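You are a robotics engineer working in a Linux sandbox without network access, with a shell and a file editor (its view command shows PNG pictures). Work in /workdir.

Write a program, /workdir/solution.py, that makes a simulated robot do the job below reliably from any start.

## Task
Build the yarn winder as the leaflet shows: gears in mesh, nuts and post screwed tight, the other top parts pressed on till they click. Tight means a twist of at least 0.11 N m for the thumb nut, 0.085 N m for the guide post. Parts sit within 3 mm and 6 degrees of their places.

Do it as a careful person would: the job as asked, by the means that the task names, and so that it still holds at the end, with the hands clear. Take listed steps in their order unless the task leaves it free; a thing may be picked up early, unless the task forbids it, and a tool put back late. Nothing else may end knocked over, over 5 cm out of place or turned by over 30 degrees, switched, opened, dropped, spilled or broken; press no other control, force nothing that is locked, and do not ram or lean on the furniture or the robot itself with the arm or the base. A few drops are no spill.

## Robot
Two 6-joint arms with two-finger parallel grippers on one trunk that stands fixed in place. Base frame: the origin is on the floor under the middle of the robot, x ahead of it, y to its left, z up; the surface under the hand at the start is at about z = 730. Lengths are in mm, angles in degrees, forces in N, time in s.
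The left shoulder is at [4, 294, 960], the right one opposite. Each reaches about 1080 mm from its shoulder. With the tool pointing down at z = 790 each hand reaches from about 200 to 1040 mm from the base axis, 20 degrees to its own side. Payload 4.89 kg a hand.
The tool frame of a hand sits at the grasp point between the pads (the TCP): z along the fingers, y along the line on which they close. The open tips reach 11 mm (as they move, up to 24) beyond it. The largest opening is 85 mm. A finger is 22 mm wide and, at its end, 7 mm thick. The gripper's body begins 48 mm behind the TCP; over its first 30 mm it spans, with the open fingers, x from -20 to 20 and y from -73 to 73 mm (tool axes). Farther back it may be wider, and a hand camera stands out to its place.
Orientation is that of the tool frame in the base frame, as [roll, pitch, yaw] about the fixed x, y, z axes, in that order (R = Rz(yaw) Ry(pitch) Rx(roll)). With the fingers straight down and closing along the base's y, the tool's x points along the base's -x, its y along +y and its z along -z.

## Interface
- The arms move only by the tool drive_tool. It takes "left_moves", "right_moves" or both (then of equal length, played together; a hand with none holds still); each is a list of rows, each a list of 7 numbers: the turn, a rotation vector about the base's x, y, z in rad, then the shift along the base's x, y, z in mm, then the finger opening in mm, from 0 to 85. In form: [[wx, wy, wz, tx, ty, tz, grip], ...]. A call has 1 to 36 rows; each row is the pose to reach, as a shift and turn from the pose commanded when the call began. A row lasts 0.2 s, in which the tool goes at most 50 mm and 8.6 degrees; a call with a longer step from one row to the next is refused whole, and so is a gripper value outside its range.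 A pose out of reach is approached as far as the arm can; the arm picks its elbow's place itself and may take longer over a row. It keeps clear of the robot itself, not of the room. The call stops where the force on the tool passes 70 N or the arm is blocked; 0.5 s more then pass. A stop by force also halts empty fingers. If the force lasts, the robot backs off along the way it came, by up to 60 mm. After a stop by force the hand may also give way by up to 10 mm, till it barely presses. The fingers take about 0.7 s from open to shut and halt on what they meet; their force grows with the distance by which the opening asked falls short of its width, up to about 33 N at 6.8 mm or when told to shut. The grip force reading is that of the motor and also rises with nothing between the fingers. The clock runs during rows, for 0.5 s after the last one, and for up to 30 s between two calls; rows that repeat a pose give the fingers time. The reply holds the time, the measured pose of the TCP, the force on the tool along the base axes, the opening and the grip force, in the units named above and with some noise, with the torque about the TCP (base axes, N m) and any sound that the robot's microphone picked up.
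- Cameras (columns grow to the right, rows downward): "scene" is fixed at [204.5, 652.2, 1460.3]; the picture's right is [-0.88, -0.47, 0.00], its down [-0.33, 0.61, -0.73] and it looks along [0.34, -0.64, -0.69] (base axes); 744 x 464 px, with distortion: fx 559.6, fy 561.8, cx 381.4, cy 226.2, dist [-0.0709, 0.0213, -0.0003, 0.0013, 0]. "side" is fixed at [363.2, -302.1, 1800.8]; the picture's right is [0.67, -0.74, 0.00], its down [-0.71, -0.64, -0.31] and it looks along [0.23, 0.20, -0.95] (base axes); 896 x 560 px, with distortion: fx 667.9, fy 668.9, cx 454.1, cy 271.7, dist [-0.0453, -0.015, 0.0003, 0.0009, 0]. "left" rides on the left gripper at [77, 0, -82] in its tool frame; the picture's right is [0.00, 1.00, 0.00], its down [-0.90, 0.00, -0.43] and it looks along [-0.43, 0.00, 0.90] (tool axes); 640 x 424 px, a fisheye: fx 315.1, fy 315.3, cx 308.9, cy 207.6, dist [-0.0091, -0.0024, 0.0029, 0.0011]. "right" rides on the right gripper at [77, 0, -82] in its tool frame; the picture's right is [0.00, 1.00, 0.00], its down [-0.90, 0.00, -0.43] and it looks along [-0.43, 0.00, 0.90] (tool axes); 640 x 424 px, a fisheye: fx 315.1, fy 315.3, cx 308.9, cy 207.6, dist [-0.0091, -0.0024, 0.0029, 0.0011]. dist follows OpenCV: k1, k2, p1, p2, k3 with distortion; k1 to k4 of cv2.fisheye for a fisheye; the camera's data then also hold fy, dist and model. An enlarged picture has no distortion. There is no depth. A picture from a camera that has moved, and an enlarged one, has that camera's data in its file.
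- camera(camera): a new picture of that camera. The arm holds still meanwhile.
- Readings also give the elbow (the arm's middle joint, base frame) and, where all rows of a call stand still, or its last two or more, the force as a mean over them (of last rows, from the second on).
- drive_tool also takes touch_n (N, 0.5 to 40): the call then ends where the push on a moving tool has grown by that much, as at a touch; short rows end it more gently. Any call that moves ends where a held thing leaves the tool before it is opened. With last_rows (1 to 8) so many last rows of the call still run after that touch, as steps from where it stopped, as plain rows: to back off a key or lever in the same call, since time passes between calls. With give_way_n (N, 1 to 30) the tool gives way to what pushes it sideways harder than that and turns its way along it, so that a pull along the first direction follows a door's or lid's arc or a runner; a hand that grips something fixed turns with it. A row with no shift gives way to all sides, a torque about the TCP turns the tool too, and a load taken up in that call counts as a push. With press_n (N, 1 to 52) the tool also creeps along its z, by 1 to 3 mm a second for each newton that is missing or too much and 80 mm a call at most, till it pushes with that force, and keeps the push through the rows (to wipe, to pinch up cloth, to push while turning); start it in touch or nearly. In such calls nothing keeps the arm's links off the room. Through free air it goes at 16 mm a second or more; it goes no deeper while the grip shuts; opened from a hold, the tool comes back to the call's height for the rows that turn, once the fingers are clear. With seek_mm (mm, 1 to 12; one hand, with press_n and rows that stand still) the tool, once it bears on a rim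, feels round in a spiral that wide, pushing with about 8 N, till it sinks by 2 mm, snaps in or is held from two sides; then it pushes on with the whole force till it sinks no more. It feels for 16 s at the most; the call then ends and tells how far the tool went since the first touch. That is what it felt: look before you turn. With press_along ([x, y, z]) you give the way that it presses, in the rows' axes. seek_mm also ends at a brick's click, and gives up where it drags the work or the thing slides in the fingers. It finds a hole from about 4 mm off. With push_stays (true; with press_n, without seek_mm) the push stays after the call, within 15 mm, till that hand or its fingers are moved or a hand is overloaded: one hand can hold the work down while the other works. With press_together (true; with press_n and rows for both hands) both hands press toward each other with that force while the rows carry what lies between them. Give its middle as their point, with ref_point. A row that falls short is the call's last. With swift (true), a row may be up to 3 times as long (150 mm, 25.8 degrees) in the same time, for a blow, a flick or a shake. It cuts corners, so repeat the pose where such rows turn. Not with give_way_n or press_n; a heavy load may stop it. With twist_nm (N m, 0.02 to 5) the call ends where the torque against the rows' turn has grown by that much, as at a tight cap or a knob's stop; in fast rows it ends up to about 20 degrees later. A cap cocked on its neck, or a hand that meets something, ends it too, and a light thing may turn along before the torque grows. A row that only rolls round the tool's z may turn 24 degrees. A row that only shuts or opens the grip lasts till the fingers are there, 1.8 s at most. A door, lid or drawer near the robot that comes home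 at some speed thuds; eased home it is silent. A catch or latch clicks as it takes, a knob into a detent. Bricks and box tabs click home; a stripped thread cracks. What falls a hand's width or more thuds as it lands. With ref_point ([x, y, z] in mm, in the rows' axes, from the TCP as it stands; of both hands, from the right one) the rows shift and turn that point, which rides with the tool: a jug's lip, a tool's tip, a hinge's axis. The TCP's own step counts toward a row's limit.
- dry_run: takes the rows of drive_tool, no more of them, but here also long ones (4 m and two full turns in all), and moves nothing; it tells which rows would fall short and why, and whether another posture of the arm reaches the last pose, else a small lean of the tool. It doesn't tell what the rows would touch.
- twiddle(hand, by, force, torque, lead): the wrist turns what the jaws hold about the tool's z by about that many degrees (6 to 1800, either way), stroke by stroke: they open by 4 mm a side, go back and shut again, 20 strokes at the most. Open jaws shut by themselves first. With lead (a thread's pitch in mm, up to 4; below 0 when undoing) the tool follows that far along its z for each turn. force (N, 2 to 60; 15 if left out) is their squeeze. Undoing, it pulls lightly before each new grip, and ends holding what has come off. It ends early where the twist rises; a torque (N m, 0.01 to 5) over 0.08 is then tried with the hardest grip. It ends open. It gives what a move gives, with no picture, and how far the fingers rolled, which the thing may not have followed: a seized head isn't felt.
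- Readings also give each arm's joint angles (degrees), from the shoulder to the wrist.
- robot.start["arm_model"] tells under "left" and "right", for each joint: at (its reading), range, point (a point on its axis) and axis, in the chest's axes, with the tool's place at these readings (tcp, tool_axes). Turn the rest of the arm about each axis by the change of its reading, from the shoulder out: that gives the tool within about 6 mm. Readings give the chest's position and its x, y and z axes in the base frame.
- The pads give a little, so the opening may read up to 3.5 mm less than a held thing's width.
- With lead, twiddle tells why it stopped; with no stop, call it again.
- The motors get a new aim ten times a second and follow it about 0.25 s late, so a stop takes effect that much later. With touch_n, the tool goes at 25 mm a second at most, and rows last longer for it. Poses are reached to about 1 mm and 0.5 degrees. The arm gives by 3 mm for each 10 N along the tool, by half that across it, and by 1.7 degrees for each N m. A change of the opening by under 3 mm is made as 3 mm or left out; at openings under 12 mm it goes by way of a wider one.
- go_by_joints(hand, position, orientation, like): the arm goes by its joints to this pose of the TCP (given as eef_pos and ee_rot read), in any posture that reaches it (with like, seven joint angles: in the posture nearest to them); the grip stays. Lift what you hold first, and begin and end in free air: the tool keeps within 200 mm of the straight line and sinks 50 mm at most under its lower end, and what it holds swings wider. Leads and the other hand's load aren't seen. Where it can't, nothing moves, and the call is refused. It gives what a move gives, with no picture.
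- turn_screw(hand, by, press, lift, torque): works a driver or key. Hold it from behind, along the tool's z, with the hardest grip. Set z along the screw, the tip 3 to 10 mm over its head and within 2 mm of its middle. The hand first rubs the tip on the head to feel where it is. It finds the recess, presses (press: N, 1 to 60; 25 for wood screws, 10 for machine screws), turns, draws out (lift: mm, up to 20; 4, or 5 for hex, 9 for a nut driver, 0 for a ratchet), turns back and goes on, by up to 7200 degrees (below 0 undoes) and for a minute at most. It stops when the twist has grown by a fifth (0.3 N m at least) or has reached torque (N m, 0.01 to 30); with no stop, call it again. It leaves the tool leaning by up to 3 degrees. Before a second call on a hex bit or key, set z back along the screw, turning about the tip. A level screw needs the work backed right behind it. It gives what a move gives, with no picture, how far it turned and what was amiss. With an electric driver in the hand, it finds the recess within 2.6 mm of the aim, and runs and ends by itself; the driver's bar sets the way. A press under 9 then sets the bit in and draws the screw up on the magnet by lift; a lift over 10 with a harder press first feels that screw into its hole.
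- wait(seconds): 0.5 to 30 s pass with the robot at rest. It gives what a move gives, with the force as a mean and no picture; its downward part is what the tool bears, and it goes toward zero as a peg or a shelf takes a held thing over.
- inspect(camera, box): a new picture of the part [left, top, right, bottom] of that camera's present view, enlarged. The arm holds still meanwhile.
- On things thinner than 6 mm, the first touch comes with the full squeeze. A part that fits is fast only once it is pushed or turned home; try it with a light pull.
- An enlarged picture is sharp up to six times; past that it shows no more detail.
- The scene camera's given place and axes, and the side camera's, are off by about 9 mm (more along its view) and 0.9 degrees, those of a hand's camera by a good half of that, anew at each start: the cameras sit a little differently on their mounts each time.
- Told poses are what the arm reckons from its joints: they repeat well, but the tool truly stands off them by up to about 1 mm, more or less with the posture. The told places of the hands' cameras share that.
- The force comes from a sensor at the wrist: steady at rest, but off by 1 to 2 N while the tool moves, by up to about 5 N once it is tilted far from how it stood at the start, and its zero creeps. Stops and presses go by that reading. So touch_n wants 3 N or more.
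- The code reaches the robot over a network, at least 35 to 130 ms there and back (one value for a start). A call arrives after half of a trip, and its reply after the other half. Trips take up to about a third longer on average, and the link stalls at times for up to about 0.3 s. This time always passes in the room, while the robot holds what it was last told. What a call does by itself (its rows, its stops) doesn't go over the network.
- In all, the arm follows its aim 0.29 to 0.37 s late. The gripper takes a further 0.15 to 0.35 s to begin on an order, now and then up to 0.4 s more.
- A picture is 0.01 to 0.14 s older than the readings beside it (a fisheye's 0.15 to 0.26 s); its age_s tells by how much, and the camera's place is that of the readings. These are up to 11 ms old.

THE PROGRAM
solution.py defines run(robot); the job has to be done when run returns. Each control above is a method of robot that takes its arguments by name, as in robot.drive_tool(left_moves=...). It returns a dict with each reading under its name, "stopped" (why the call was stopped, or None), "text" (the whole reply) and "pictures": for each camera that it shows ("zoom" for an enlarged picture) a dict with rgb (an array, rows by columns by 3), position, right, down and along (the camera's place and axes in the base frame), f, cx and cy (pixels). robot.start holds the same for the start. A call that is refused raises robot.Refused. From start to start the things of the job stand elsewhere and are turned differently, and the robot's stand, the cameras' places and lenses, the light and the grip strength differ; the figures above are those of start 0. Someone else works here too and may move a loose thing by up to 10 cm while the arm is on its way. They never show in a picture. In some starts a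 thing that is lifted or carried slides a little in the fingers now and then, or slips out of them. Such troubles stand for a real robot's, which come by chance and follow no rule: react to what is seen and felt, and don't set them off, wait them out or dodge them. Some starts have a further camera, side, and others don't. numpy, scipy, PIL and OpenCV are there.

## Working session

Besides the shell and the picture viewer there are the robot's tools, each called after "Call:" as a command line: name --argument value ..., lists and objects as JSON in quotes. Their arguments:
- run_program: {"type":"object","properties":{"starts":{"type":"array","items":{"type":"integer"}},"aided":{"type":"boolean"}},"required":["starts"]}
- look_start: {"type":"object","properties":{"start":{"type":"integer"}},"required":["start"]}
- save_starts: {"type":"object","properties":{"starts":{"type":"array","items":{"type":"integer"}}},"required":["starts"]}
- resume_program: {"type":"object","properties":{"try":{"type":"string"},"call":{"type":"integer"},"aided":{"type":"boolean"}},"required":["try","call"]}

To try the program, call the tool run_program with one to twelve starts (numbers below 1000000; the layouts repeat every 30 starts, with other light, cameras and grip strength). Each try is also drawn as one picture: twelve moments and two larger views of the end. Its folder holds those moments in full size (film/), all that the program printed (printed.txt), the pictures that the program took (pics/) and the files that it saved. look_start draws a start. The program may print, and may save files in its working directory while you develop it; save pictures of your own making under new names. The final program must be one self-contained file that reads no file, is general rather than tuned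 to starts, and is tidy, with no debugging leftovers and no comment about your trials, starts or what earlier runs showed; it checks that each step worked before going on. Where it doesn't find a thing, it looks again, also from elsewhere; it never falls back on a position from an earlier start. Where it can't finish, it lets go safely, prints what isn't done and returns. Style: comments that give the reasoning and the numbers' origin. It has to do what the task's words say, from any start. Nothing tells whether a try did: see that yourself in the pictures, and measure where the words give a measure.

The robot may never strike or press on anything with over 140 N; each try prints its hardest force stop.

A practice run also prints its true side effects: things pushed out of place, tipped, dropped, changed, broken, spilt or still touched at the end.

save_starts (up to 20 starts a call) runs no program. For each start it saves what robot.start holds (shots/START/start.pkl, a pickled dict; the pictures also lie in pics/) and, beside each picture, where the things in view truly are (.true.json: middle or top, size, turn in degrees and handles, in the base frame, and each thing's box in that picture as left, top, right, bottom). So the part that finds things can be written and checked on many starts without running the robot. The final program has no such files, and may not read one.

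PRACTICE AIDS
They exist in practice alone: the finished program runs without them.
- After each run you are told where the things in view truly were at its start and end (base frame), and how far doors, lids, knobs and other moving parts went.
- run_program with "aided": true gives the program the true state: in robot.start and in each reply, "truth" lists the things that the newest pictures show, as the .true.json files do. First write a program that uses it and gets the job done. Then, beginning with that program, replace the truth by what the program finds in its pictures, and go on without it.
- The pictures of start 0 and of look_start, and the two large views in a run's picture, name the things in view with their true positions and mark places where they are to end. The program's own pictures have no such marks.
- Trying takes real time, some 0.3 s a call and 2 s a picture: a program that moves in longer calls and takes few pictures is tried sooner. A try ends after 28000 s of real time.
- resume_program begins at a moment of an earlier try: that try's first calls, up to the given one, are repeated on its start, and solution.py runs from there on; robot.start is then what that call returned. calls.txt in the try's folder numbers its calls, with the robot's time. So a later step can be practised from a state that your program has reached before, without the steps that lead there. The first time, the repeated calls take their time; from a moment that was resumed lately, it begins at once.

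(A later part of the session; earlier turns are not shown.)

```bash
cd /workdir && cat dev/src/60_survey*
```

```text
# ---------------------------------------------------------------------------------------------
# Finding what lies on the table
# ---------------------------------------------------------------------------------------------
def find_leaflet(view, base):
    """The leaflet's pose, or None: its board is looked for anywhere behind the base."""
    # Its print has bolder edges than its white rim, so only the loss of the table's green counts.
    _, colour, seen = top_view(view, base.p[2] - BASE_THICK, 250, 5.0)
    greenness = cv2.GaussianBlur(view.colour - table_colour(colour[seen]), (0, 0), 1.0)[..., 1:].sum(-1)
    view = copy.copy(view)
    view.edges = np.clip(greenness, 0.02, 0.11)[..., None] * np.float32([2, 2, 2])
    poses = [base @ Pose([x, y, -BASE_THICK], turn(Z, yaw))
             for x in (160, 210, 260) for y in range(-90, 181, 30) for yaw in range(-8, 9, 2)]
    score, pose = search(view, LEAFLET, poses, 28, 3.0)[0]
    return refine(view, LEAFLET, pose, motions([9 * X, 9 * Y], [2 * Z]), 8.0)[0] if score > 0.2 else None


def table_edge(views, base, outward, hidden):
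    """How far from the base's middle the table ends, along one of the base's axes; 800 at the most."""
    reach, along = np.arange(200, 800, 2.0), np.arange(-300, 301, 6.0)
    points = base @ (reach[:, None, None] * outward + along[:, None] * np.cross(Z, outward) - BASE_THICK * Z)
    steps = []
    for view in views:
        colour = cv2.blur(sample(view.edges, view.project(points)), (5, 1))
        seen = view.shows(points, 2) & ~behind(points, view.cam.p, hidden, 10)
        steps.append(np.where(seen[4:] & seen[:-4], np.linalg.norm(colour[4:] - colour[:-4], axis=-1), -1))
    # The edge is the first line out from the base along which nearly everything changes colour.
    lines = np.array([np.percentile(row[row >= 0], 25) if (row >= 0).sum() > 30 else 0 for row in np.hstack(steps)])
    return float(reach[2 + np.argmax(lines > 0.07)]) if lines.max() > 0.07 else 800.0


class Spot:
    """A patch of a picture that isn't the table's colour, as it lies on the table."""

    def __init__(self, view, points, colours):
        self.view, self.points, self.colours = view, points, colours
        (x, y), size, angle = cv2.minAreaRect(points[:, :2].astype(np.float32))
        self.frame, self.size = Pose([x, y, points[0, 2]], turn(Z, angle)), np.array(size) + 2
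        self.colour = np.median(colours, axis=0)


def mismatch(colour, kind):
    """How unlike a kind's colour this one is, both less the table's; under 1 is alike."""
    # Glare mixes white into a colour, most of all on brass.
    glare = np.linspace(0, 0.7 if kind is NUT else 0.25, 8)[:, None]
    tints = kind.colour + glare * (np.array([0.5, 0.08, 0.05]) - kind.colour)
    # Light and shade change the brightness about four times as much as the hue.
    return np.linalg.norm((colour[..., None, :] - tints) / [0.55, 0.14, 0.17], axis=-1).min(-1)


def off_table(contrast, slack):
    """Where a colour, less the table's, can't be the table: sun and shade shift that between warm
    and cold, but leave it green."""
    greenness, warmth = contrast[..., 1] + contrast[..., 2], contrast[..., 1] - contrast[..., 2]
    return (np.abs(greenness) > 0.07 * slack) | (np.abs(warmth) > 0.24 * slack)


def find_spots(view, table, hidden, rear, kind=None, grain=2.0):
    """The spots in a picture that the `hidden` blocks don't cover; with `kind`, as far as they have its colour."""
    points, colour, seen = top_view(view, table + 8, grain=grain)
    seen &= ~behind(points, view.cam.p, hidden, 3)
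    if seen.sum() < 500:
        return []
    # White that is wider than the cone (60 cm2) is sun on the table, unless it lies among the leaflets.
    _, labels, sizes, _ = cv2.connectedComponentsWithStats(np.uint8(seen & clipped(colour) & (points[..., 0] < rear)))
    glare = (labels > 0) & (sizes[labels, cv2.CC_STAT_AREA] * grain ** 2 > 7000)
    colour = cv2.GaussianBlur((colour - table_colour(colour[seen])) * ~glare[..., None], (0, 0), 0.8)
    # The light varies over the table, so each place is compared with the bare table round it.
    contrast = colour
    for slack in (1.3, 1.0, 1.0):
        odd = seen & off_table(contrast, slack)
        bare = cv2.erode((seen & ~odd).astype(np.float32), np.ones((3, 3)))
        around = cv2.GaussianBlur(np.dstack([colour * bare[..., None], bare]), (0, 0), 24 / grain)
        contrast = colour - around[..., :3] / (around[..., 3:] + 1e-3)
    if kind:
        odd &= mismatch(contrast, kind) < 1.4
    odd = cv2.morphologyEx(odd.astype(np.uint8), cv2.MORPH_OPEN, np.ones((2, 2)))
    count, labels = cv2.connectedComponents(cv2.morphologyEx(odd, cv2.MORPH_CLOSE, np.ones((3, 3))))
    patches = (labels == label for label in range(1, count))
    return [Spot(view, points[patch], contrast[patch]) for patch in patches if patch.sum() * grain ** 2 > 50]


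def rolled(pose, span, count):
    """So many poses, turned about this one's axis by up to half the span either way."""
    return [pose @ Pose([0, 0, 0], turn(Z, a)) for a in (np.arange(count) - count // 2) * span / count]


def centred(kind, middle, R):
    return Pose(middle - R @ kind.shape.middle, R)


def resting(kind, point, lying, step):
    """The poses that a part can have with its middle over a point of the surface that bears it."""
    if not lying:
        return rolled(Pose(point), kind.period, 12 if kind is EYE else 6 if kind.period < 360 else 1)
    tilt, height = kind.rest
    return [centred(kind, point + height * Z, turn(Z, a) @ turn(Y, tilt))
            for a in np.arange(0, 180 if kind.even else 360, step)]


def settled(kind, pose, point):
    """Of the poses in which a part rests over a point of the table, the one turned most like this."""
    axis, height = np.sign(pose.axis[2]) * Z, kind.height / 2
    if kind.lies(pose):
        axis, height = turn(Z, heading(pose.axis)) @ turn(Y, kind.rest[0]) @ Z, kind.rest[1]
    return centred(kind, point + height * Z, spin(swing(pose.axis, axis)) @ pose.R)


def propose(spot, table, kinds, hidden, crowded):
    """What a spot may be: (kind, pose) for each kind and way of resting that has its colour and size.

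    In a `crowded` place the spot may hold a second part of that colour."""
    view, found = spot.view, []
    grain = max(0.5, 1 / view.px_per_mm(spot.frame.p))
    for kind in (kind for kind in kinds if mismatch(spot.colour, kind) < 1.4):
        for lying in (False, True) if kind.rest else (False,):
            height = kind.rest[1] if lying else kind.height / 2
            point = view.on_plane(view.project(spot.frame.p), table + height) - height * Z
            poses = resting(kind, point, lying, 12)
            # The kind's outline, laid on the spot's plane, has to be about as long as the spot.
            outline = view.on_plane(view.project(poses[0] @ kind.surface), spot.frame.p[2])
            length = max(cv2.minAreaRect(outline[:, :2].astype(np.float32))[1])
            if 0.4 < spot.size.max() / length < (2.3 if crowded else 1.45):
                reach = 5 + max(length - spot.size.max(), crowded * (spot.size.max() - length)) / 2
                found.append((kind, search(view, kind.shape, poses, reach, grain, hidden)[0][1]))
    return found


def likeness(view, kind, pose, hidden):
    """How well a picture bears out a part in this pose, from 0 to 1; None if it doesn't show the place."""
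    middle = pose @ kind.shape.middle
    inside = pose @ (kind.surface * [0.7, 0.7, 0.8] + kind.shape.middle / 5)
    shown = view.shows(inside, 2) & ~behind(inside, view.cam.p, hidden, 0)
    if shown.mean() < 0.7:
        return None
    # The table's colour is taken close by, where it has the same light, but clear of the winder.
    for gaps in ((15, 35), (80, 130)):
        around = np.vstack([circle(max(kind.radius, kind.height / 2) + gap, 0, 5)[0] for gap in gaps]) + middle
        around = view.on_plane(view.project(around), TABLE)
        around = around[view.shows(around, 2) & ~behind(around, view.cam.p, hidden, 0)]
        if len(around) > 15:
            break
    else:
        return None
    table = table_colour(sample(view.colour, view.project(around)))
    colour = np.median(sample(view.colour, view.project(inside[shown])), axis=0) - table
    edges = search(view, kind.shape, [pose], 2.5, max(0.5, 1 / view.px_per_mm(middle)), hidden)[0][0]
    return edges / (1 + 0.3 * mismatch(colour, kind) ** 3)


def find_crank(view, pose, step):
    """The large gear's pose, turned by a multiple of `step` so that its crank pin is where it is seen."""
    def rating(pin):
        # The pin has edges, and its top is the one bright thing on that circle that isn't red.
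        brightness, redness, _ = sample(view.colour, view.project(pin @ circle(1.5, 30, 1)[0])).mean(0)
        return search(view, CRANK_PIN, [pin], 0.4, 0.4)[0][0] + (brightness - redness) / 4

    return max(rolled(pose, 360, 360 // step), key=lambda gear: rating(gear @ Pose(CRANK)))


def fit_resting(view, kind, point, reach, hidden):
    """(score, exact pose) of a part near a point of the surface that bears it."""
    freedom, results = [3 * X, 3 * Y, 0.3 * Z], []
    for lying in (False, True) if kind.rest else (False,):
        found = search(view, kind.shape, resting(kind, point, lying, 8), reach, 0.7, hidden)
        # A lying part looks much the same end for end, so the best pose of either way is tried.
        reverse = [item for item in found if item[1].axis @ found[0][1].axis < 0]
        for _, pose in found[:1] + reverse[:1]:
            turns = [5 * Z] if lying or len(found) > 1 else []
            if lying:
                # The eye's ring needn't lie level.
                rolls = rolled(pose, 90, 9) if kind is EYE else [pose]
                poses = [roll.turned(turn(Z, yaw), pose @ kind.shape.middle)
                         for roll in rolls for yaw in range(-6, 7, 2)]
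                pose = search(view, kind.shape, poses, 4, 0.4, hidden)[0][1]
                turns += [8 * pose.axis] * (kind is EYE)
            # A collar shows as an edge along over a third of its rim, a nut's plain top along a tenth.
            if not lying and kind is NUT and search(view, COLLAR, [pose], 1.2, 0.3, hidden)[0][0] > 0.23:
                pose = flipped(kind, pose)
            pose, support = refine(view, kind.shape, pose, motions(freedom, turns), 1.5, hidden)
            score = likeness(view, kind, pose, hidden)
            results.append((support, support if score is None else score, pose))
    _, score, pose = max(results, key=lambda item: item[0] + item[1])
    # The teeth leave the large gear's turn open by multiples of 12 degrees.
    return score, find_crank(view, pose, 12) if kind is LARGE else pose


def fit_held(view, kind, pose):
    """The pose of a part between the pads, last known as `pose`, and the share of contour seen."""
    x, y, z = view.tool.R.T
    middle = pose @ kind.shape.middle
    twist = [3 * pose.axis] if kind.period < 360 else []

    def fitted(poses):
        found = search(view, kind.shape, poses, 2.0, 0.4)[0][1]
        if kind.period < 360:
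            found = search(view, kind.shape, rolled(found, min(kind.period, 64), 15), 2.5, 0.3)[0][1]
        return refine(view, kind.shape, found, motions([0.5 * x, 0.5 * y, 0.5 * z], [y] + twist), 0.6)

    # Mostly it sits as it did. Else its weight has drawn it down or swung it about the line between the pads.
    best, support = fitted([pose])
    rating = support + 0.05
    for drops in ((0, 2, 4), (6, 8, 10, 12)):
        slid, seen = fitted([pose.turned(turn(y, tilt), middle) + -drop * Z
                             for drop in drops for tilt in range(-20, 21, 4)])
        shift = slid @ kind.shape.middle - middle
        # A shift along the line of sight hardly shows, so a flaw of the model can feign it.
        doubt = 0.015 * abs(shift @ unit(middle - view.cam.p))
        print("   same", round(support, 2), "slid", round(seen, 2), (shift @ view.tool.R).round(1), round(doubt, 2))  # dev
        if seen - doubt > rating:
            best, support, rating = slid, seen, seen - doubt
    return best, support


def fit_mounted(view, kind, seated, rise, hidden):
    """The pose of a part on its pin, up to `rise` over its seat, and the share of contour seen."""
    twist = [3 * Z] if kind.period < 360 else []
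    poses = [pose + height * Z for height in np.arange(-1, rise)
             for pose in rolled(seated, min(kind.period, 40), 9 if twist else 1)]
    # The pin sets the part's place to 0.5 mm, so the slant of the view tells its height.
    pose = search(view, kind.shape, poses, 0.3, 0.3, hidden)[0][1]
    pose = Pose([*seated.p[:2], pose.p[2]], pose.R)
    return refine(view, kind.shape, pose, motions([0.2 * X, 0.2 * Y, 2 * Z], twist), 0.8, hidden)


def colour_hull(views, kind, low, high, hidden):
    """The likeliest middles of a part in the box from low to high: where all views show its colour."""
    points = np.stack(np.meshgrid(*(np.arange(a, b, 4.0) for a, b in zip(low, high)), indexing="ij"), -1)
    hits, looks = np.zeros((2, *points.shape[:3]))
    for view in views:
        _, colour, shown = top_view(view, TABLE, 300, 6.0)
        contrast = cv2.GaussianBlur(view.colour - table_colour(colour[shown]), (0, 0), 1.2)
        alike = (mismatch(contrast, kind) < 1.3) & off_table(contrast, 1.0)
        seen = view.shows(points) & ~behind(points, view.cam.p, hidden, 0)
        hits += seen * sample(alike.astype(np.float32), view.project(points))
        looks += seen
    hull = gaussian_filter((hits / (looks + 1)) ** 3, max(kind.radius, kind.height / 2) / 8)
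    peaks = hull == maximum_filter(hull, 7)
    peaks &= hull > hull.max() / 8
    return points[peaks][np.argsort(-hull[peaks])[:8]]


def borne_out(views, kind, pose, hidden):
    """A part's likeness over those of the views that show its place from above; None if none does."""
    scores = [likeness(view, kind, pose, hidden) for view in views if unit(view.cam.p - pose.p)[2] > 0.6]
    scores = [score for score in scores if score is not None]
    return sum(scores) / (len(scores) + 0.3) if scores else None


def triangulate(views, kind, pose, reach, hidden):
    """The pose shifted to where the rays meet along which the views see the part."""
    weights, pulls = 0.01 * np.eye(3), np.zeros(3)
    for view in views:
        score, seen = search(view, kind.shape, [pose], reach, 1.0, hidden)[0]
        ray = unit(seen @ kind.shape.middle - view.cam.p)
        across = score ** 3 * (np.eye(3) - np.outer(ray, ray))
        weights, pulls = weights + 10 * across, pulls + 10 * across @ (seen.p - pose.p)
    return pose + np.linalg.solve(weights, pulls)


def fit_perched(views, kind, low, high, hidden):
    """(score, pose) of a part in the box from low to high; dropped onto something, it may lean any way."""
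    def rating(pose):
        return borne_out(views, kind, pose, hidden) or 0

    turns = [turn(Z, a) @ turn(Y, tilt) for tilt in range(0, 181 if kind is NUT else 121 if kind.rest else 61, 15)
             for a in np.linspace(0, 360, 1 + int(24 * np.sin(np.radians(tilt))), False)]
    count, found = 4 if kind.period < 360 else 1, []
    for middle in colour_hull(views, kind, low, high, hidden):
        poses = [pose for R in turns for pose in rolled(centred(kind, middle, R), kind.period, count)]
        for view in [view for view in views if likeness(view, kind, poses[0], hidden) is not None][:3]:
            found += [triangulate(views, kind, pose, 8, hidden)
                      for _, pose in search(view, kind.shape, poses, 6 + kind.height / 6, 1.0)[:2]]
    results = [(0.0, Pose(low))]
    for pose in sorted(found, key=rating)[-4:]:
        for reach in (5, 2.5):
            for view in views:
                pose = refine(view, kind.shape, pose, motions(np.eye(3), 3 * np.eye(3)), 2.0, hidden)[0]
            pose = triangulate(views, kind, pose, reach, hidden)
        results.append((rating(pose), pose))
    score, pose = max(results, key=lambda item: item[0])
    return score, find_crank(views[0], pose, 12) if kind is LARGE and score else pose


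def flipped(kind, pose):
    """The pose of the part end for end in the same place."""
    return pose @ Pose(kind.height * Z, turn(X, 180))


def twins(kind, pose, step):
    """The poses, turned about its axis, in which a part looks as in this one; a round one's by `step`."""
    return rolled(pose, 360, 1 if kind is LARGE else round(360 / (kind.period % 360 or step)))


class Thing:
    """One part of the kit."""
    mounted = False
    perched = False     # it has dropped onto the winder or onto another part
    tried = False       # an even part has been tried on its pin, so that its top end is known

    def __init__(self, kind, pose):
        self.kind, self.pose = kind, pose

    @property
    def middle(self):
        return self.pose @ self.kind.shape.middle

    @property
    def upright(self):
        return self.pose.axis[2] > 0.9

    @property
    def lying(self):
        return self.kind.lies(self.pose)

    def balls(self):
        points = self.pose @ self.kind.surface
        return np.c_[points, np.zeros(len(points))]

    def blocks(self):
        blocks = [column(self.pose, *cylinder) for cylinder in self.kind.bulk]
        if self.kind is LARGE:
            blocks.append(column(self.pose @ Pose(CRANK), 4, 10, 30))
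        return blocks

    def sunk_in(self, blocks):
        """Whether over a fifth of it lies inside these; less is a touch that was measured roughly."""
        return np.percentile(distances(self.balls(), blocks), 20) < 0


KIT_REACH = 470     # the kit lies about this near its base; other kits farther off have like parts


class Bench:
    """What is known of the table and the things on it."""

    def __init__(self, base, leaflet, right, near):
        self.base, self.table = base, base.p[2] - BASE_THICK
        self.things = []
        self.neighbours = []        # blocks for what has lain beyond the kit's reach from the first,
        self.strangers = []         # and for whatever else isn't known as a part
        self.winder = [block(base, [*BASE_LOW, -BASE_THICK], [*BASE_HIGH, 0])]
        self.pins = [column(base @ Pose(tip * [1, 1, 0]), 4, 0, tip[2])
                     for name, tip in PINS.items() if name != "crank pin"]
        # The leaflet's stand is loose, so it gets 6 mm more all round for the error of its fit.
        wide = BOARD_WIDE / 2 + 6
        self.row = (base.inv() @ leaflet.p)[0]
        rear = self.row + FOOT_DEEP + 10
        self.room = [block(leaflet @ BOARD, [-6, -wide, -6], [40, wide, BOARD_LONG + 6]),
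                     block(leaflet, [0, -wide, 0], [FOOT_DEEP + 6, wide, 8]),
                     block(leaflet, [130, -wide, 0], [FOOT_DEEP + 6, wide, 230]),
                     # Beyond the table's right edge and behind the leaflet there may be walls.
                     block(base, [-2000, -2000, -800], [2000, -right, 2000]),
                     block(base, [rear, -2000, -800], [2000, 2000, 2000])]
        self.floor = block(base, [-2000, -2000, -40], [10 - near, 2000, -8])
        self.limits = np.array([-near, -right]), np.array([rear, 2000])

    def fixed(self):
        """Blocks for the base with all that is on it."""
        mounted = [row for thing in self.things if thing.mounted for row in thing.blocks()]
        return self.winder + self.pins + mounted

    def known(self, *apart):
        """Blocks for all the parts that have been found."""
        return [row for thing in self.things if thing not in apart for row in thing.blocks()]

    def obstacles(self, *apart):
        return self.winder + self.pins + self.known(*apart) + self.room + self.neighbours + self.strangers

    def loose(self, kind):
        return [thing for thing in self.things if thing.kind is kind and not thing.mounted]

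    def missing(self, kind):
        return kind.count - sum(thing.kind is kind for thing in self.things)

    def add(self, thing):
        self.things.append(thing)
        self.strangers = [row for row in self.strangers if not thing.sunk_in([row])]

    def spots(self, views, kind=None):
        """The spots on the table; with `kind`, only what has its colour and isn't known yet."""
        hidden = self.fixed() + self.room + [self.floor] + (self.known() + self.neighbours if kind else [])
        return [spot for view in views
                for spot in find_spots(view, self.table, hidden, self.base.p[0] + self.row, kind)]

    def match(self, views, spots, kinds, crowded=False):
        """Take those of the spots into the stock that are missing parts of these kinds."""
        hidden, ranked = self.fixed() + self.room, []
        for spot in spots:
            for kind, pose in propose(spot, self.table, filter(self.missing, kinds), hidden, crowded):
                if any(other.kind is kind and other.pose.apart(pose) < 3 for _, other in ranked):
                    continue
                # One picture can mislead (glare whitens brass, a slant view lays a tall part down).
                score = borne_out(views, kind, pose, hidden) or 0
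                far = max(0.0, pose.apart(self.base) - KIT_REACH)
                ranked.append((score - far / 300, Thing(kind, pose)))
        # Large parts come first among equals, as a detail of one can look like a small part.
        for score, thing in sorted(ranked, key=lambda item: -item[0] * item[1].kind.height ** 0.1):
            if score > (0.2 if crowded else 0.15) and self.missing(thing.kind) \
                    and not thing.sunk_in(self.known() + self.neighbours) \
                    and not any(other.sunk_in(thing.blocks()) for other in self.things):
                print("   took", thing.kind.name, crowded, round(score, 2), thing.middle.round(), TRUTH(thing.kind, thing.pose))  # dev
                self.add(thing)

    def take_stock(self, views):
        """Find the missing parts that rest on the table in these views; gives all the spots."""
        spots = self.spots(views)
        self.match(views, spots, KINDS)
        # Parts that touch make one spot, so those that are left are sifted out by colour, large ones first.
        for kind in sorted(KINDS, key=lambda kind: -kind.radius):
            for _ in range(self.missing(kind)):
                self.match(views, self.spots(views, kind), [kind], crowded=True)
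        return spots

    def strike(self, views):
        """Strike the loose parts from the stock that these views show to be gone."""
        for thing in [thing for thing in self.things if not thing.mounted and not thing.perched]:
            score = borne_out(views, thing.kind, thing.pose, self.fixed() + self.room)
            if score is not None and score < 0.15:
                print("struck", thing.kind.name, round(score, 2), TRUTH(thing.kind, thing.pose))  # dev
                self.things.remove(thing)

    def start_over(self, views):
        """Forget what lies on the table, take stock, and keep what is left of the spots as obstacles."""
        self.things = [thing for thing in self.things if thing.mounted or thing.perched]
        self.strangers, far = [], []
        for whole in self.take_stock(views):
            left = ~behind(whole.points, whole.view.cam.p, self.known(), 6)
            spot = Spot(whole.view, whole.points[left], whole.colours[left]) if left.mean() > 0.3 else None
            if spot and spot.size.min() > 13:
                # Strange things are low, but for those in a row with the leaflet: other leaflets.
                tall = (self.base.inv() @ spot.frame.p)[0] > self.row + 20 and spot.size.max() > 90
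                half = spot.size / 2
                rows = far if spot.frame.apart(self.base) > KIT_REACH + 30 else self.strangers
                rows.append(block(spot.frame, [*-half, -8], [*half, 280 if tall else 35]))
        self.strangers += far if self.neighbours else []
        self.neighbours = self.neighbours or far
```

```bash
cd /workdir && cat dev/src/70_plan*
```

```text
# ---------------------------------------------------------------------------------------------
# Planning: where the hand takes a part, where it sets it down, and the way between
# ---------------------------------------------------------------------------------------------
PAD = 11.0          # half the width of a finger
SKIM = 1.6          # the fingertips stay this far over the table, whose height is known to 1 mm
BACK = 50.0         # the hand draws back this far from a part that it has set down
HOVER = 65.0        # the hand looks at a part from this far short of it
CHANCE = np.random.default_rng(0)

Way = collections.namedtuple("Way", "about pitch shift endwise deep", defaults=(0, False, False))


class Grasp:
    """A hold on a part. The hand is turned `about` the part's axis, pitched off that axis and
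    shifted along its own x; `endwise` puts the pads on the two ends of a lying part, and `deep`
    takes an upright one at its foot."""

    def __init__(self, kind, pose, way, slack, table):
        standing, self.way = not kind.lies(pose), way
        if standing:
            frame, (self.width, height) = pose, kind.grip
            if pose.axis[2] < 0:
                frame, height = flipped(kind, pose), 2
            elif way.deep:
                height = 2.5
            if kind not in (LARGE, EYE):
                # Turns count from the base's edges, so that some hold runs right along them.
                frame = frame @ Pose([0, 0, 0], turn(Z, -heading(frame.R[:, 0])))
        elif way.endwise:
            frame, self.width, height = pose @ Pose(kind.shape.middle, turn(X, 90)), kind.height, 0
        else:
            # The part's roll about its own axis is of no account.
            frame = Pose(pose.p, turn(Z, heading(pose.axis)) @ turn(Y, angle_between(pose.axis, Z)))
            height = kind.side
        R = frame.R @ turn(Z, way.about) @ turn(Y, way.pitch) @ DOWN
        tip = frame @ (height * Z) + way.shift * R[:, 0]
        sine, cosine = abs(np.sin(np.radians(way.pitch))), abs(np.cos(np.radians(way.pitch)))
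        if not standing and not way.endwise:
            crossing = height + way.shift / (R[:, 0] @ pose.axis)
            self.width = 2 * kind.shape.radius_at(crossing + np.linspace(-PAD, PAD, 23) / sine).max()
        self.opening = min(self.width + slack, 85)
        # How much lower than their middle the slanting fingertips (7 mm thick) end.
        dip = PAD * abs(R[2, 0]) + (self.opening / 2 + 7) * abs(R[2, 1])
        if standing:
            # A slanting pad meets a low part with its lower corner. A leaning part is met higher up.
            inward = min(1.0, abs(way.pitch) / 50) * PAD * R[:, 0] * np.sign(R[:, 0] @ frame.axis)
            tip = tip + inward + (PAD * sine - inward @ frame.axis) * frame.axis
            short = max(0.0, table + SKIM + dip - tip[2])
            tip, self.sound = tip + short * Z, short < 5
        else:
            # As deep as the table allows, or 8 mm past the axis; the pads must reach past it.
            rise = (tip - frame.p - (tip - frame.p) @ frame.axis * frame.axis)[2]
            depth = min((tip[2] - table - SKIM - dip) / -R[2, 2], 8 + rise / -R[2, 2] + 11 * cosine)
            tip = tip + depth * R[:, 2]
            self.sound = depth * sine - rise + PAD * cosine > 2.5 and self.width > 15
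        self.tool = Pose(tip - fingertip(self.width) * R[:, 2], R)
        self.hold = self.tool.inv() @ pose

    @property
    def hover(self):
        return self.tool + -HOVER * self.tool.axis


class Planner:
    """Collision checks for one arm, with the parts in `apart` taken off the table."""

    def __init__(self, bench, arm, *apart):
        self.bench, self.arm, self.table = bench, arm, arm.table
        # The idle arm is parked by the time that this one comes near.
        self.blocks, self.known = np.array(bench.obstacles(*apart) + robot_body(arm.side)), {}
        self.blocks[:, :3] += arm.base.p - bench.base.p     # the two arms reckon places up to 2 mm apart

    def gap(self, tool, opening, load=None):
        """Room left round the hand, its load and the arm; below 0 if the pose can't be had."""
        arm = posture(self.arm.side, tool)
        if arm is None:
            return -np.inf
        hand = placed(tool, hand_balls(round(opening)))
        forearm = arm[1][-10:-1]
        # By dry_run the arm stops where the hand comes within 20 mm of its own forearm.
        folded = (cdist(hand[:, :3], forearm[:, :3]) - hand[:, 3:] - forearm[:, 3]).min() < 25
        if folded or (hand[:, 2] - hand[:, 3]).min() < self.table + SKIM - 0.7:
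            return -np.inf
        if load is not None:
            hand = np.vstack([hand, placed(tool, load)])
        links = min(clearance(arm[1], self.blocks), (arm[1][:, 2] - arm[1][:, 3]).min() - self.table)
        return min(clearance(hand, self.blocks), links - 5)

    def cost(self, poses, opening):
        """What speaks against working in these poses: little room, a wound-up wrist, a long reach."""
        room = np.inf
        for pose in poses:
            room = min(room, self.gap(pose, opening))
            if room < 1.5:          # poses are reached to about 1 mm
                return np.inf
        roll = posture(self.arm.side, poses[0])[0]
        reach = np.linalg.norm((poses[0].p - SHOULDER * [1, self.arm.side, 1])[:2])
        return 12 / min(room, 20) + (roll / 140) ** 4 + abs(roll) / 500 + (reach / 900) ** 4

    def grasps(self, kind, pose, ways):
        """The feasible ones of these ways as (cost, grasp), the best first."""
        found, lowest = [], (pose @ kind.surface)[:, 2].min()
        for way in ways:
            # 7 mm beside each pad forgive a rough measurement; in a tight place less must do.
            for slack, penalty in ((14, 0), (8, 1.5), (5, 4)):
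                grasp = Grasp(kind, pose, way, slack, lowest if lowest > self.table + 5 else self.table)
                halfway = grasp.tool + -20 * grasp.tool.axis
                cost = self.cost([grasp.tool, halfway, grasp.hover], grasp.opening) if grasp.sound else np.inf
                if cost < np.inf:
                    found.append((cost + penalty + 8 * abs(grasp.tool.R[2, 1]) + abs(way.shift) / 8, grasp))
                    break
        return sorted(found, key=lambda item: item[0])

    def setting_down(self, grasp, pose):
        """The cost of leaving a part, held so, on the table in this pose."""
        tool = pose @ grasp.hold.inv()
        # Fingertips that reach lower than the part touch first, and it drops the last few mm.
        hand = placed(tool, hand_balls(round(grasp.opening)))
        tool = tool + np.clip(self.table + SKIM - (hand[:, 2] - hand[:, 3]).min(), 1, 7) * Z
        clear = tool + -BACK * tool.axis
        turning = tool.askew(grasp.tool) / 10
        return self.cost([tool, tool + 25 * Z, clear, clear + 60 * Z], grasp.opening) + turning

    def detours(self, start, goal):
        """Corners of the plain ways: the straight one, then ever higher and wider ones."""
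        yield [goal]
        shoulder, top = SHOULDER * [1, self.arm.side, 1], max(start.p[2], goal.p[2])
        for rise, back in sorted(itertools.product((0, 15, 35, 60, 100, 150, 220), (0, 70, 160, 280)), key=sum):
            lifted = [Pose([*pose.p[:2], top + rise], pose.R) for pose in (start, goal)]
            drawn = [pose + back * unit((shoulder - pose.p) * [1, 1, 0]) for pose in lifted]
            # At arm's length the hand can only rise as it draws back.
            lifted = [pose if posture(self.arm.side, pose) else None for pose in lifted]
            yield [pose for pose in (lifted[0], *(drawn if back else ()), lifted[1], goal) if pose]

    def explore(self, start, goal, free):
        """Corners of a way out of a nook, or None: trees of random steps grow from both ends till they meet."""
        def nearest(tree, pose):
            return min(tree, key=lambda way: way[-1].apart(pose) + 80 * way[-1].askew(pose))

        straight, trees = glide(self.arm.side, start, goal, 20, 10), ([[start]], [[goal]])
        for own, other in [trees, trees[::-1]] * 250:
            aim = straight[CHANCE.integers(len(straight))]
            aim = aim.turned(spin(CHANCE.normal(0, 0.25, 3))) + CHANCE.normal(80 * Z, 110)
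            way = nearest(own, aim)
            way = way + glide(self.arm.side, way[-1], aim, 50, 20)[:1]
            if free(way[-2:]):
                own.append(way)
                rest = nearest(other, way[-1])
                if free([way[-1], rest[-1]]):
                    return (way + rest[::-1] if own is trees[0] else rest + way[::-1])[1:]
        return None

    def route(self, start, goal, opening, load=None):
        """Corners of the lowest free way to the goal; None if there is none.

        A low way keeps a part's fall short if it slips."""
        def free(corners):
            poses = [pose for a, b in zip(corners, corners[1:]) for pose in glide(self.arm.side, a, b, 12, 6)]
            poses = [pose for first in range(7) for pose in poses[first::7]]        # a coarse pass first
            return all(self.gap(pose, opening, load) >= min(
                room, *(gap + growth * np.linalg.norm(pose.p - p) for gap, p in ends)) for pose in poses)

        # 12 mm of room allow for cut corners; near the ends there needn't be more than they have.
        ends = [(max(self.gap(pose, opening, load), -3) - 1, pose.p) for pose in (start, goal)]
        for room, growth in ((12, 0.15), (8, 0.05), (4, 0.02)):
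            plain = (corners for corners in self.detours(start, goal) if free([start] + corners))
            corners = next(plain, None) or self.explore(start, goal, free)
            if corners:
                return corners
        return None

    def free_places(self, near):
        """Bare places on the table in front of the base, the roomy ones near that point first."""
        base, low = self.bench.base, self.bench.limits[0]
        places = [base @ [x, y, -BASE_THICK] for x in np.arange(-125, low[0] + 90, -40) for y in range(-280, 400, 40)]
        rated = []
        for place in places:
            place[2] = self.table
            room = clearance(np.r_[place + 10 * Z, 0][None], self.blocks)
            if room > 55:           # half the longest part, and 10 mm
                rated.append((np.linalg.norm(place - near) - 4 * min(room, 95), place))
        return [place for _, place in sorted(rated, key=lambda item: item[0])]


def ways_to_hold(thing, purpose):
    """Lists of ways to "mount", "stand", "lay" or just "shift" a part, the plain ones first."""
    kind = thing.kind
    if not thing.lying:
        # No finger may come down on the crank pin or on the eye's ring.
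        turns = [about for about in range(0, 360, 15) if kind not in (LARGE, EYE)
                 or abs(wrap(about - 90 * (kind is EYE), 180)) <= 45]
        if purpose != "shift":
            return [[Way(about, 58 if purpose == "lay" else 0) for about in turns]]
        # The usual hold takes only a nut's top 6 mm, too little where its height is unsure.
        return [[Way(*way, deep=kind is NUT) for way in itertools.product(turns, (0, 14, -14, 26, -26, 38), shifts)]
                for shifts in ([0], [-5, 5])]
    if purpose == "stand":
        # The hand leans 32 degrees to the part's top end and ends 58 degrees the other way, camera
        # uppermost: that shares the quarter turn so that neither camera nor body meets the table.
        return [[Way(180, 58)]]

    def ways(rolls, shifts, endwise=False):
        return [Way(about + roll, sign * pitch, sign * shift, endwise) for about, sign in ((180, 1), (0, -1))
                for roll in rolls for pitch in (90, 76, 104, 62, 118, 50, 130) for shift in shifts]

    ends = kind.side - np.array([3, kind.height - 5])
    return [ways([0], [0]), ways([11, -11, 20, -20], [0]) + ways([0, 11, -11], [*ends, *-ends])
            + (ways([0, 8, -8], [0, -5, 5], True) if kind.height < 83 else [])]
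```

```bash
cd /workdir && sed -n 1,360p dev/src/80_build*
```

```text
# ---------------------------------------------------------------------------------------------
# The job
# ---------------------------------------------------------------------------------------------
class Step:
    """One part's place on the base; heights are those of its underside over the base's top.

    seat: where it is home. entry: where it meets its pin, by default that pin's tip.
    rest: how far over the seat its thread or catch stops it. short: how far over it the hand stops.
    yaw: its turn, where that matters. torque: for a screwed part. click: for a pressed one."""

    def __init__(self, kind, pin, seat, entry=None, rest=0, short=0, yaw=0, torque=None, click=False):
        self.kind, self.pin, self.place = kind, pin, np.r_[PINS[pin][:2], seat]
        self.length = (entry or PINS[pin][2]) - seat        # of its way down the pin
        self.rest, self.short, self.yaw, self.torque, self.click = rest + short, short, yaw, torque, click
        self.name = f"{kind.name} on the {pin}"

    def poses(self, base):
        """All the poses of the part that are right."""
        return twins(self.kind, base @ Pose(self.place, turn(Z, self.yaw)), 15)


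# The leaflet's steps in its order. It shows the crank pointing outward, which puts a tooth of the
# large gear on the line of the axles; the middle gear then needs a gap there, and the small a tooth.
# The seats follow from the parts' heights and from the shoulders on the axles.
STEPS = [Step(SPACER, "right axle", 0), Step(SPACER, "middle axle", 0),
         Step(SPACER, "tall axle", 0, short=9),         # the palm would meet the axle's tip
         Step(SMALL, "tall axle", 10, yaw=-90), Step(MIDDLE, "middle axle", 10, yaw=-80),
         Step(LARGE, "right axle", 10, yaw=-90),
         Step(NUT, "middle axle", 33.3, rest=6, torque=0.11), Step(NUT, "right axle", 33.3, rest=6, torque=0.11),
         Step(PLATTER, "tall axle", 50, rest=2, click=True),
         Step(NUT, "tall axle", 67.5, rest=6, torque=0.11),
         Step(POST, "front stud", 0, rest=4, torque=0.085),
         Step(SPOOL, "rear pin", 0, rest=3, click=True),
         Step(EYE, "front stud", 71, 81, rest=3, yaw=90, click=True),
         Step(CONE, "tall axle", 54, 80, rest=3, click=True),
         Step(HANDLE, "crank pin", 20, rest=3, click=True)]

# Where the survey's pictures are taken from: the tool's place in the base's frame, and its pitch.
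STATIONS = {"left": [(-190, 50, 15), (-190, 310, 15), (60, 340, 0)],
            "right": [(-190, -260, 15), (60, -280, 0), (60, 10, 0)]}
SEATED = 1.8        # the hand knows a held part's height this well
PITCH = 1.0         # of the M6 threads
ATTEMPTS = 12       # setbacks that one step may meet before the job is given up
UNREADABLE = ValueError, IndexError, cv2.error      # what a fit raises if a picture shows too little


class Builder:
    def __init__(self, robot):
        self.arms = [Arm(robot, "left"), Arm(robot, "right")]
        self.bench = None
        self.lost = []          # parts that have gone from where they were last known
        self.setbacks = 0       # in the present step

    @property
    def spread(self):
        """How far the places to look from are varied, once a second attempt has failed too."""
        return float(np.clip(25 * (self.setbacks - 1), 0, 80))

    def other(self, arm):
        return self.arms[arm is self.arms[0]]

    def planner(self, arm, *apart):
        return Planner(self.bench, arm, *apart, arm.held)

    # -- Moving ---------------------------------------------------------------------------------
    def park(self, arm):
        if arm.tool.apart(arm.park) > 5:
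            self.travel(arm, arm.park)

    def may_go(self, arm, pose):
        return self.planner(arm).gap(pose, 85) > 10 if self.bench else posture(arm.side, pose)

    def travel(self, arm, goal):
        """Move the hand to a pose by a free way. Before the survey all poses lie high over the table."""
        corners = [goal]
        if self.bench:
            load = placed(arm.hold, Thing(arm.held.kind, Pose([0, 0, 0])).balls()) if arm.held else None
            corners = self.planner(arm).route(arm.tool, goal, arm.opening, load)
        if corners is None:
            raise Setback("there is no free way for the hand")
        if arm.move(*corners):
            raise Setback(f"the hand was stopped on its way: {arm.reply['stopped']}")

    def go(self, arm, goal):
        """Only one arm works at a time, so the two can't meet."""
        self.park(self.other(arm))
        self.travel(arm, goal)

    def effort(self, arm, pose):
        """What it costs to get there, and after setbacks a random share, so that other ways get tried."""
        effort = arm.tool.apart(pose) / 1000 + arm.tool.askew(pose) / 10
        return effort + CHANCE.uniform(0, self.spread / 40)

    # -- Getting to know the bench --------------------------------------------------------------
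    def elsewhere(self):
        """A shift for a place to look from: aside, back or up, never toward the leaflet."""
        x, y, z = CHANCE.uniform(-1, 1, 3) * self.spread
        return np.array([-abs(x), y, abs(z) / 2])

    def find_winder(self):
        """The base's rough pose, from where the left hand is or else from places along the table."""
        arm = self.arms[0]
        for y in (None, -100, 100, -250, 250)[self.spread > 0:]:
            if y is not None:
                self.go(arm, Pose([520, y, 1080] + self.elsewhere(), turn(Y, 15) @ DOWN))
            base = find_base(arm.look())
            if base:
                return base
        raise Setback("the winder's base isn't to be seen")

    def views_of_base(self, arm, base):
        """Close pictures of the base from all sides; a place out of reach is drawn toward the shoulder."""
        centre, views = base @ [-15, 10, 0], []
        inward = unit((SHOULDER * [1, arm.side, 1] - centre) * [1, 1, 0])
        for yaw, pitch, distance, shift in CALIBRATION:
            aim = centre + shift * Y + self.elsewhere() / 2
            poses = [aimed(aim + back * inward, distance, yaw, pitch) for back in (0, 40, 80, 120)]
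            for pose in [pose for pose in poses if self.may_go(arm, pose)][:1]:
                self.go(arm, pose)
                views.append(arm.look(centre, 175))
        return views

    def calibrate(self, arm, base):
        """Find where an arm's camera truly sits, and the base as that arm reckons it."""
        views = self.views_of_base(arm, base)
        mount, base, scatter, count = solve_mount(views, base)
        print("cal", arm.name, (CAMERA.inv() @ mount).p.round(1), base.p.round(1), round(heading(base.R[:, 0]), 2), round(scatter, 2), count)  # dev
        # The views show up to 32 screws; near half of them must agree, to half a mm.
        if scatter > 0.5 or count < 14:
            raise Setback(f"the {arm.name} camera's pictures of the base don't agree")
        arm.mount, arm.base = mount, base

    def overview(self, arm):
        """Pictures of this arm's half of the table, from 290 mm over the base."""
        views = []
        for x, y, pitch in STATIONS[arm.name]:
            place = arm.base @ [x, y, 290] + self.elsewhere()
            poses = [Pose(place - back * X, turn(Y, pitch - back / 10) @ DOWN) for back in (0, 50, 100, 150)]
            for pose in [pose for pose in poses if self.may_go(arm, pose)][:1]:
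                self.go(arm, pose)
                views.append(arm.look())
        return views

    def survey(self):
        """Calibrate both cameras on the base, and find the leaflet, the table's edges and the parts."""
        base, views = self.find_winder(), []
        for arm in self.arms:
            if arm.base is None:
                self.calibrate(arm, base)
            views += self.overview(arm)
        base = self.arms[0].base
        leaflet = find_leaflet(views[-1], base) or find_leaflet(views[0], base)
        if leaflet is None:
            raise Setback("the leaflet isn't to be seen")
        unbounded = Bench(base, leaflet, 2000, 2000)
        edges = [table_edge(views, base, way, unbounded.room[:3] + unbounded.winder) for way in (-Y, -X)]
        self.bench = Bench(base, leaflet, *edges)
        self.bench.start_over(views)
        print("stock", edges, [k.name for k in KINDS if self.bench.missing(k)], [(t.kind.name, t.middle.round().tolist(), bool(t.upright)) for t in self.bench.things])  # dev

    def viewpoint(self, point, distance, earlier=()):
        """Bring an open hand to where its camera looks down on a point, well aside of the `earlier` views."""
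        options, screens = [], self.bench.room + self.bench.fixed()
        for arm in self.arms:
            planner = self.planner(arm)
            for yaw, pitch in itertools.product(range(-150, 181, 30), (20, 5, -10, -22)):
                pose = aimed(point, distance, yaw, pitch)
                eye = pose @ CAMERA
                fresh = all(eye.apart(view.cam) > distance / 2.5 for view in earlier)
                if fresh and not behind(point[None] + 5 * Z, eye.p, screens, 8)[0]:
                    cost = planner.cost([pose], 85) + abs(pitch - 20) / 25 + self.effort(arm, pose)
                    options.append((cost, arm, pose))
        cost, arm, pose = min(options, key=lambda item: item[0], default=(np.inf, None, None))
        if cost == np.inf:
            raise Setback("there is no place to look from")
        self.go(arm, pose)
        if arm.asked < 85:
            arm.jaws(85)
        return arm

    def lose(self, thing, why):
        """Strike a part from the stock, so that it will be looked for."""
        self.bench.things.remove(thing)
        self.lost.append(thing)
        raise Setback(f"the {thing.kind.name} {why}")

    def locate(self, arm, thing):
        """Measure a loose part from where the hand is."""
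        if thing.perched:
            return
        kind, before = thing.kind, thing.pose
        view = arm.look(thing.middle, max(kind.radius, kind.height / 2) + 24)
        hidden = self.bench.fixed() + self.bench.room
        score, pose = fit_resting(view, kind, np.r_[thing.middle[:2], arm.table], 14, hidden)
        print("locate", kind.name, arm.name, (pose @ kind.shape.middle).round(1), round(score, 2), TRUTH(kind, pose))  # dev
        if kind.even and pose.axis @ before.axis < 0:
            pose = flipped(kind, pose)
        # A faint fit will do where it only confirms what an earlier look has shown.
        same = pose.apart(before) < 5 and angle_between(pose.axis, before.axis) < 8
        if score < (0.2 if same else 0.3):
            DEBUG(view, kind.shape, pose, "lost")  # dev
            self.lose(thing, "isn't where it was")
        thing.pose = min(twins(kind, pose, 1), key=before.askew)
        change, sight = thing.middle - before @ kind.shape.middle, unit(thing.middle - view.cam.p) * [1, 1, 0]
        if thing.lying and np.linalg.norm(change) < 5:
            # The more a view slants, the less it tells of distance: there the earlier look stands.
            thing.pose = thing.pose + -(change @ sight) * sight

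    def find_perched(self, views, kind, low, high):
        """Look in these views for a part that may rest anywhere in the box from low to high."""
        bench = self.bench
        bench.strike(views)
        score, pose = fit_perched(views, kind, low, high, bench.winder + bench.pins + bench.known() + bench.room)
        PERCHED(self, views, kind, low, high, score, pose)  # dev
        if score > 0.3:
            # Taken a little too high, it keeps the fingertips off what it rests on.
            thing = Thing(kind, pose + 1.5 * Z)
            flat = settled(kind, pose, np.r_[thing.middle[:2], bench.table])
            thing.perched = clearance(thing.balls(), bench.fixed()) < 6 or flat.apart(pose) > 3 \
                or angle_between(flat.axis, pose.axis) > 7
            thing.pose = thing.pose if thing.perched else flat
            bench.add(thing)
        bench.take_stock(views)

    def look_for(self, kind, near):
        """Find a part again: round the place where it was, all over the table, and on the winder."""
        bench, examined = self.bench, []
        # What is lost again and again where it seems to lie may not lie flat.
        clues = [near] if self.setbacks in range(3, ATTEMPTS, 2) else []

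        def note_clues(views):
            spots = [spot for spot in bench.spots(views, kind) if spot.size.min() > kind.radius
                     and spot.frame.apart(bench.base) < KIT_REACH + 100] if bench.missing(kind) else []
            clues.extend(spot.frame.p for spot in sorted(spots, key=lambda spot: mismatch(spot.colour, kind)))

        def nearby():
            with contextlib.suppress(Setback):
                views = [self.viewpoint(np.r_[near[:2], bench.table + 110], 240).look()]
                bench.strike(views)
                bench.take_stock(views)
                note_clues(views)

        def all_over():
            views = [view for arm in self.arms for view in self.overview(arm)]
            bench.start_over(views)
            note_clues(views)

        def by_clue():
            """Go round the best place that shows the part's colour but no part at rest."""
            places = [np.r_[clue[:2], bench.table] for clue in clues]
            for place in [p for p in places if all(np.linalg.norm(p - other) > 40 for other in examined)][:1]:
                examined.append(place)
                views = []
                with contextlib.suppress(Setback):
                    while len(views) < 4:
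                        views.append(self.viewpoint(place + 15 * Z, 220, views).look(place + 15 * Z, 110))
                if len(views) > 1:
                    self.find_perched(views, kind, place + [-50, -50, 4], place + [50, 50, 80])

        def on_winder():
            arm = self.arms[(self.setbacks + (near[1] > bench.base.p[1])) % 2]
            low, high = np.array([[*BASE_LOW - 40, -16], [*BASE_HIGH + 40, 110]]) + arm.base.p
            self.find_perched(self.views_of_base(arm, arm.base), kind, low, high)

        for arm in self.arms:
            arm.jaws(85)
        looks = [by_clue, nearby, by_clue, all_over, by_clue, by_clue]
        over_winder = clearance(np.r_[near[:2], bench.table, 0][None], bench.winder) < 40
        for look in [on_winder] + looks if over_winder else looks + [on_winder]:
            # A part that the dropped one has struck aside is looked for too, lest the hand meet it.
            if any(map(bench.missing, KINDS if look is all_over else [kind])):
                look()
        print("looked for", kind.name, [k.name for k in KINDS if self.bench.missing(k)], [t.middle.round().tolist() for t in self.bench.things if t.kind is kind], len(bench.strangers))  # dev

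    # -- Choosing what to do with a part --------------------------------------------------------
    def seating(self, planner, step, hold, width):
        """The cheapest (cost, pose of the part) in which a hand that holds it so can seat it."""
        options = []
        for pose in step.poses(planner.arm.base):
            tool = pose @ hold.inv()
            key = round(heading(tool.R[:, 0]) / 3)
            if key not in planner.known:
                rises = np.linspace(step.short, step.length + 8, 4)
                planner.known[key] = planner.cost([tool + rise * Z for rise in rises], width + 10)
            options.append((planner.known[key], pose))
        return min(options, key=lambda item: item[0])

    def plan_mount(self, thing, step):
        """(cost, arm, grasp, pose) to put an upright part straight on its place, or None."""
        options = []
        for arm in self.arms:
            planner = self.planner(arm, thing)
            for cost, grasp in planner.grasps(thing.kind, thing.pose, ways_to_hold(thing, "mount")[0]):
                more, pose = self.seating(planner, step, grasp.hold, grasp.width)
                turning = grasp.tool.askew(pose @ grasp.hold.inv()) / 10
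                options.append((cost + more + turning + self.effort(arm, grasp.hover), arm, grasp, pose))
        return min((o for o in options if o[0] < np.inf), key=lambda item: item[0], default=None)

    def moves(self, thing, purpose):
        """One by one, the cheaper first: (cost, arm, grasp, pose) to set a part down elsewhere."""
        def unturned(grasp, place):
            tipped = thing.pose.turned(turn(grasp.tool.R[:, 1], -90 if purpose == "lay" else 0))
            return Pose(place) if purpose == "stand" else settled(thing.kind, tipped, place)

        ends = [thing.pose]
        if purpose == "stand" and thing.kind.even and not thing.tried:
            ends.append(flipped(thing.kind, thing.pose))
        for ways in ways_to_hold(thing, purpose):
            options = []
            for arm, pose in itertools.product(self.arms, ends):
                planner = self.planner(arm, thing)
                options += [(cost + 3 * (grasp.tool.axis[2] + 1) + self.effort(arm, grasp.hover), planner, grasp)
                            for cost, grasp in planner.grasps(thing.kind, pose, ways)]
            for cost, planner, grasp in sorted(options, key=lambda item: item[0])[:6]:
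                for place in planner.free_places((thing.middle + self.bench.base.p) / 2)[:12]:
                    targets = [unturned(grasp, place).turned(turn(Z, yaw), place) for yaw in range(0, 360, 20)]
                    rated = [(planner.setting_down(grasp, target), target) for target in targets]
                    for more, target in sorted(rated, key=lambda item: item[0])[:8]:
                        if more < 6:
                            yield cost + more, planner.arm, grasp, target

    def plan(self, thing, step):
        """The next move that brings a part nearer to its place: its purpose, arm, grasp and goal.

        An upright part is mounted, a lying one is first stood up on the table, and one that stands
        on its head is first laid down. If it can't be taken for that, it is shifted to a better place."""
        patience = itertools.count(400, -1)         # trial plans; each takes up to a second

        def move_then(purpose, onward):
            """The first move that a cheap `onward` plan can follow, or else the best of a dozen."""
            now, tight = thing.pose, []
            for move in self.moves(thing, purpose):
                thing.pose = move[-1]
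                plan, thing.pose = next(patience) > 0 and onward(), now
                if plan and plan[0] < 7:            # dearer plans have little room
                    return move
                tight += [(plan[0], move)] if plan else []
                if len(tight) == 12:
                    break
            return min(tight, key=lambda item: item[0])[1] if tight else None

        def mount():
            return self.plan_mount(thing, step)

        def stand():
            return move_then("stand", mount)

        def lay():
            return move_then("lay", stand)

        purpose, direct = ("mount", mount) if thing.upright else ("stand", stand) if thing.lying else ("lay", lay)
        plan = None if thing.perched else direct()
        if plan is None:
            purpose = "shift"
            plan = next(self.moves(thing, purpose), None) if thing.perched else move_then(purpose, direct)
        if plan is None:
            if self.spread > 50:
                # What has seemed to be in the way for so long may be a mere patch of light.
                self.bench.strangers = []
            self.lose(thing, "can't be taken where it lies")
```

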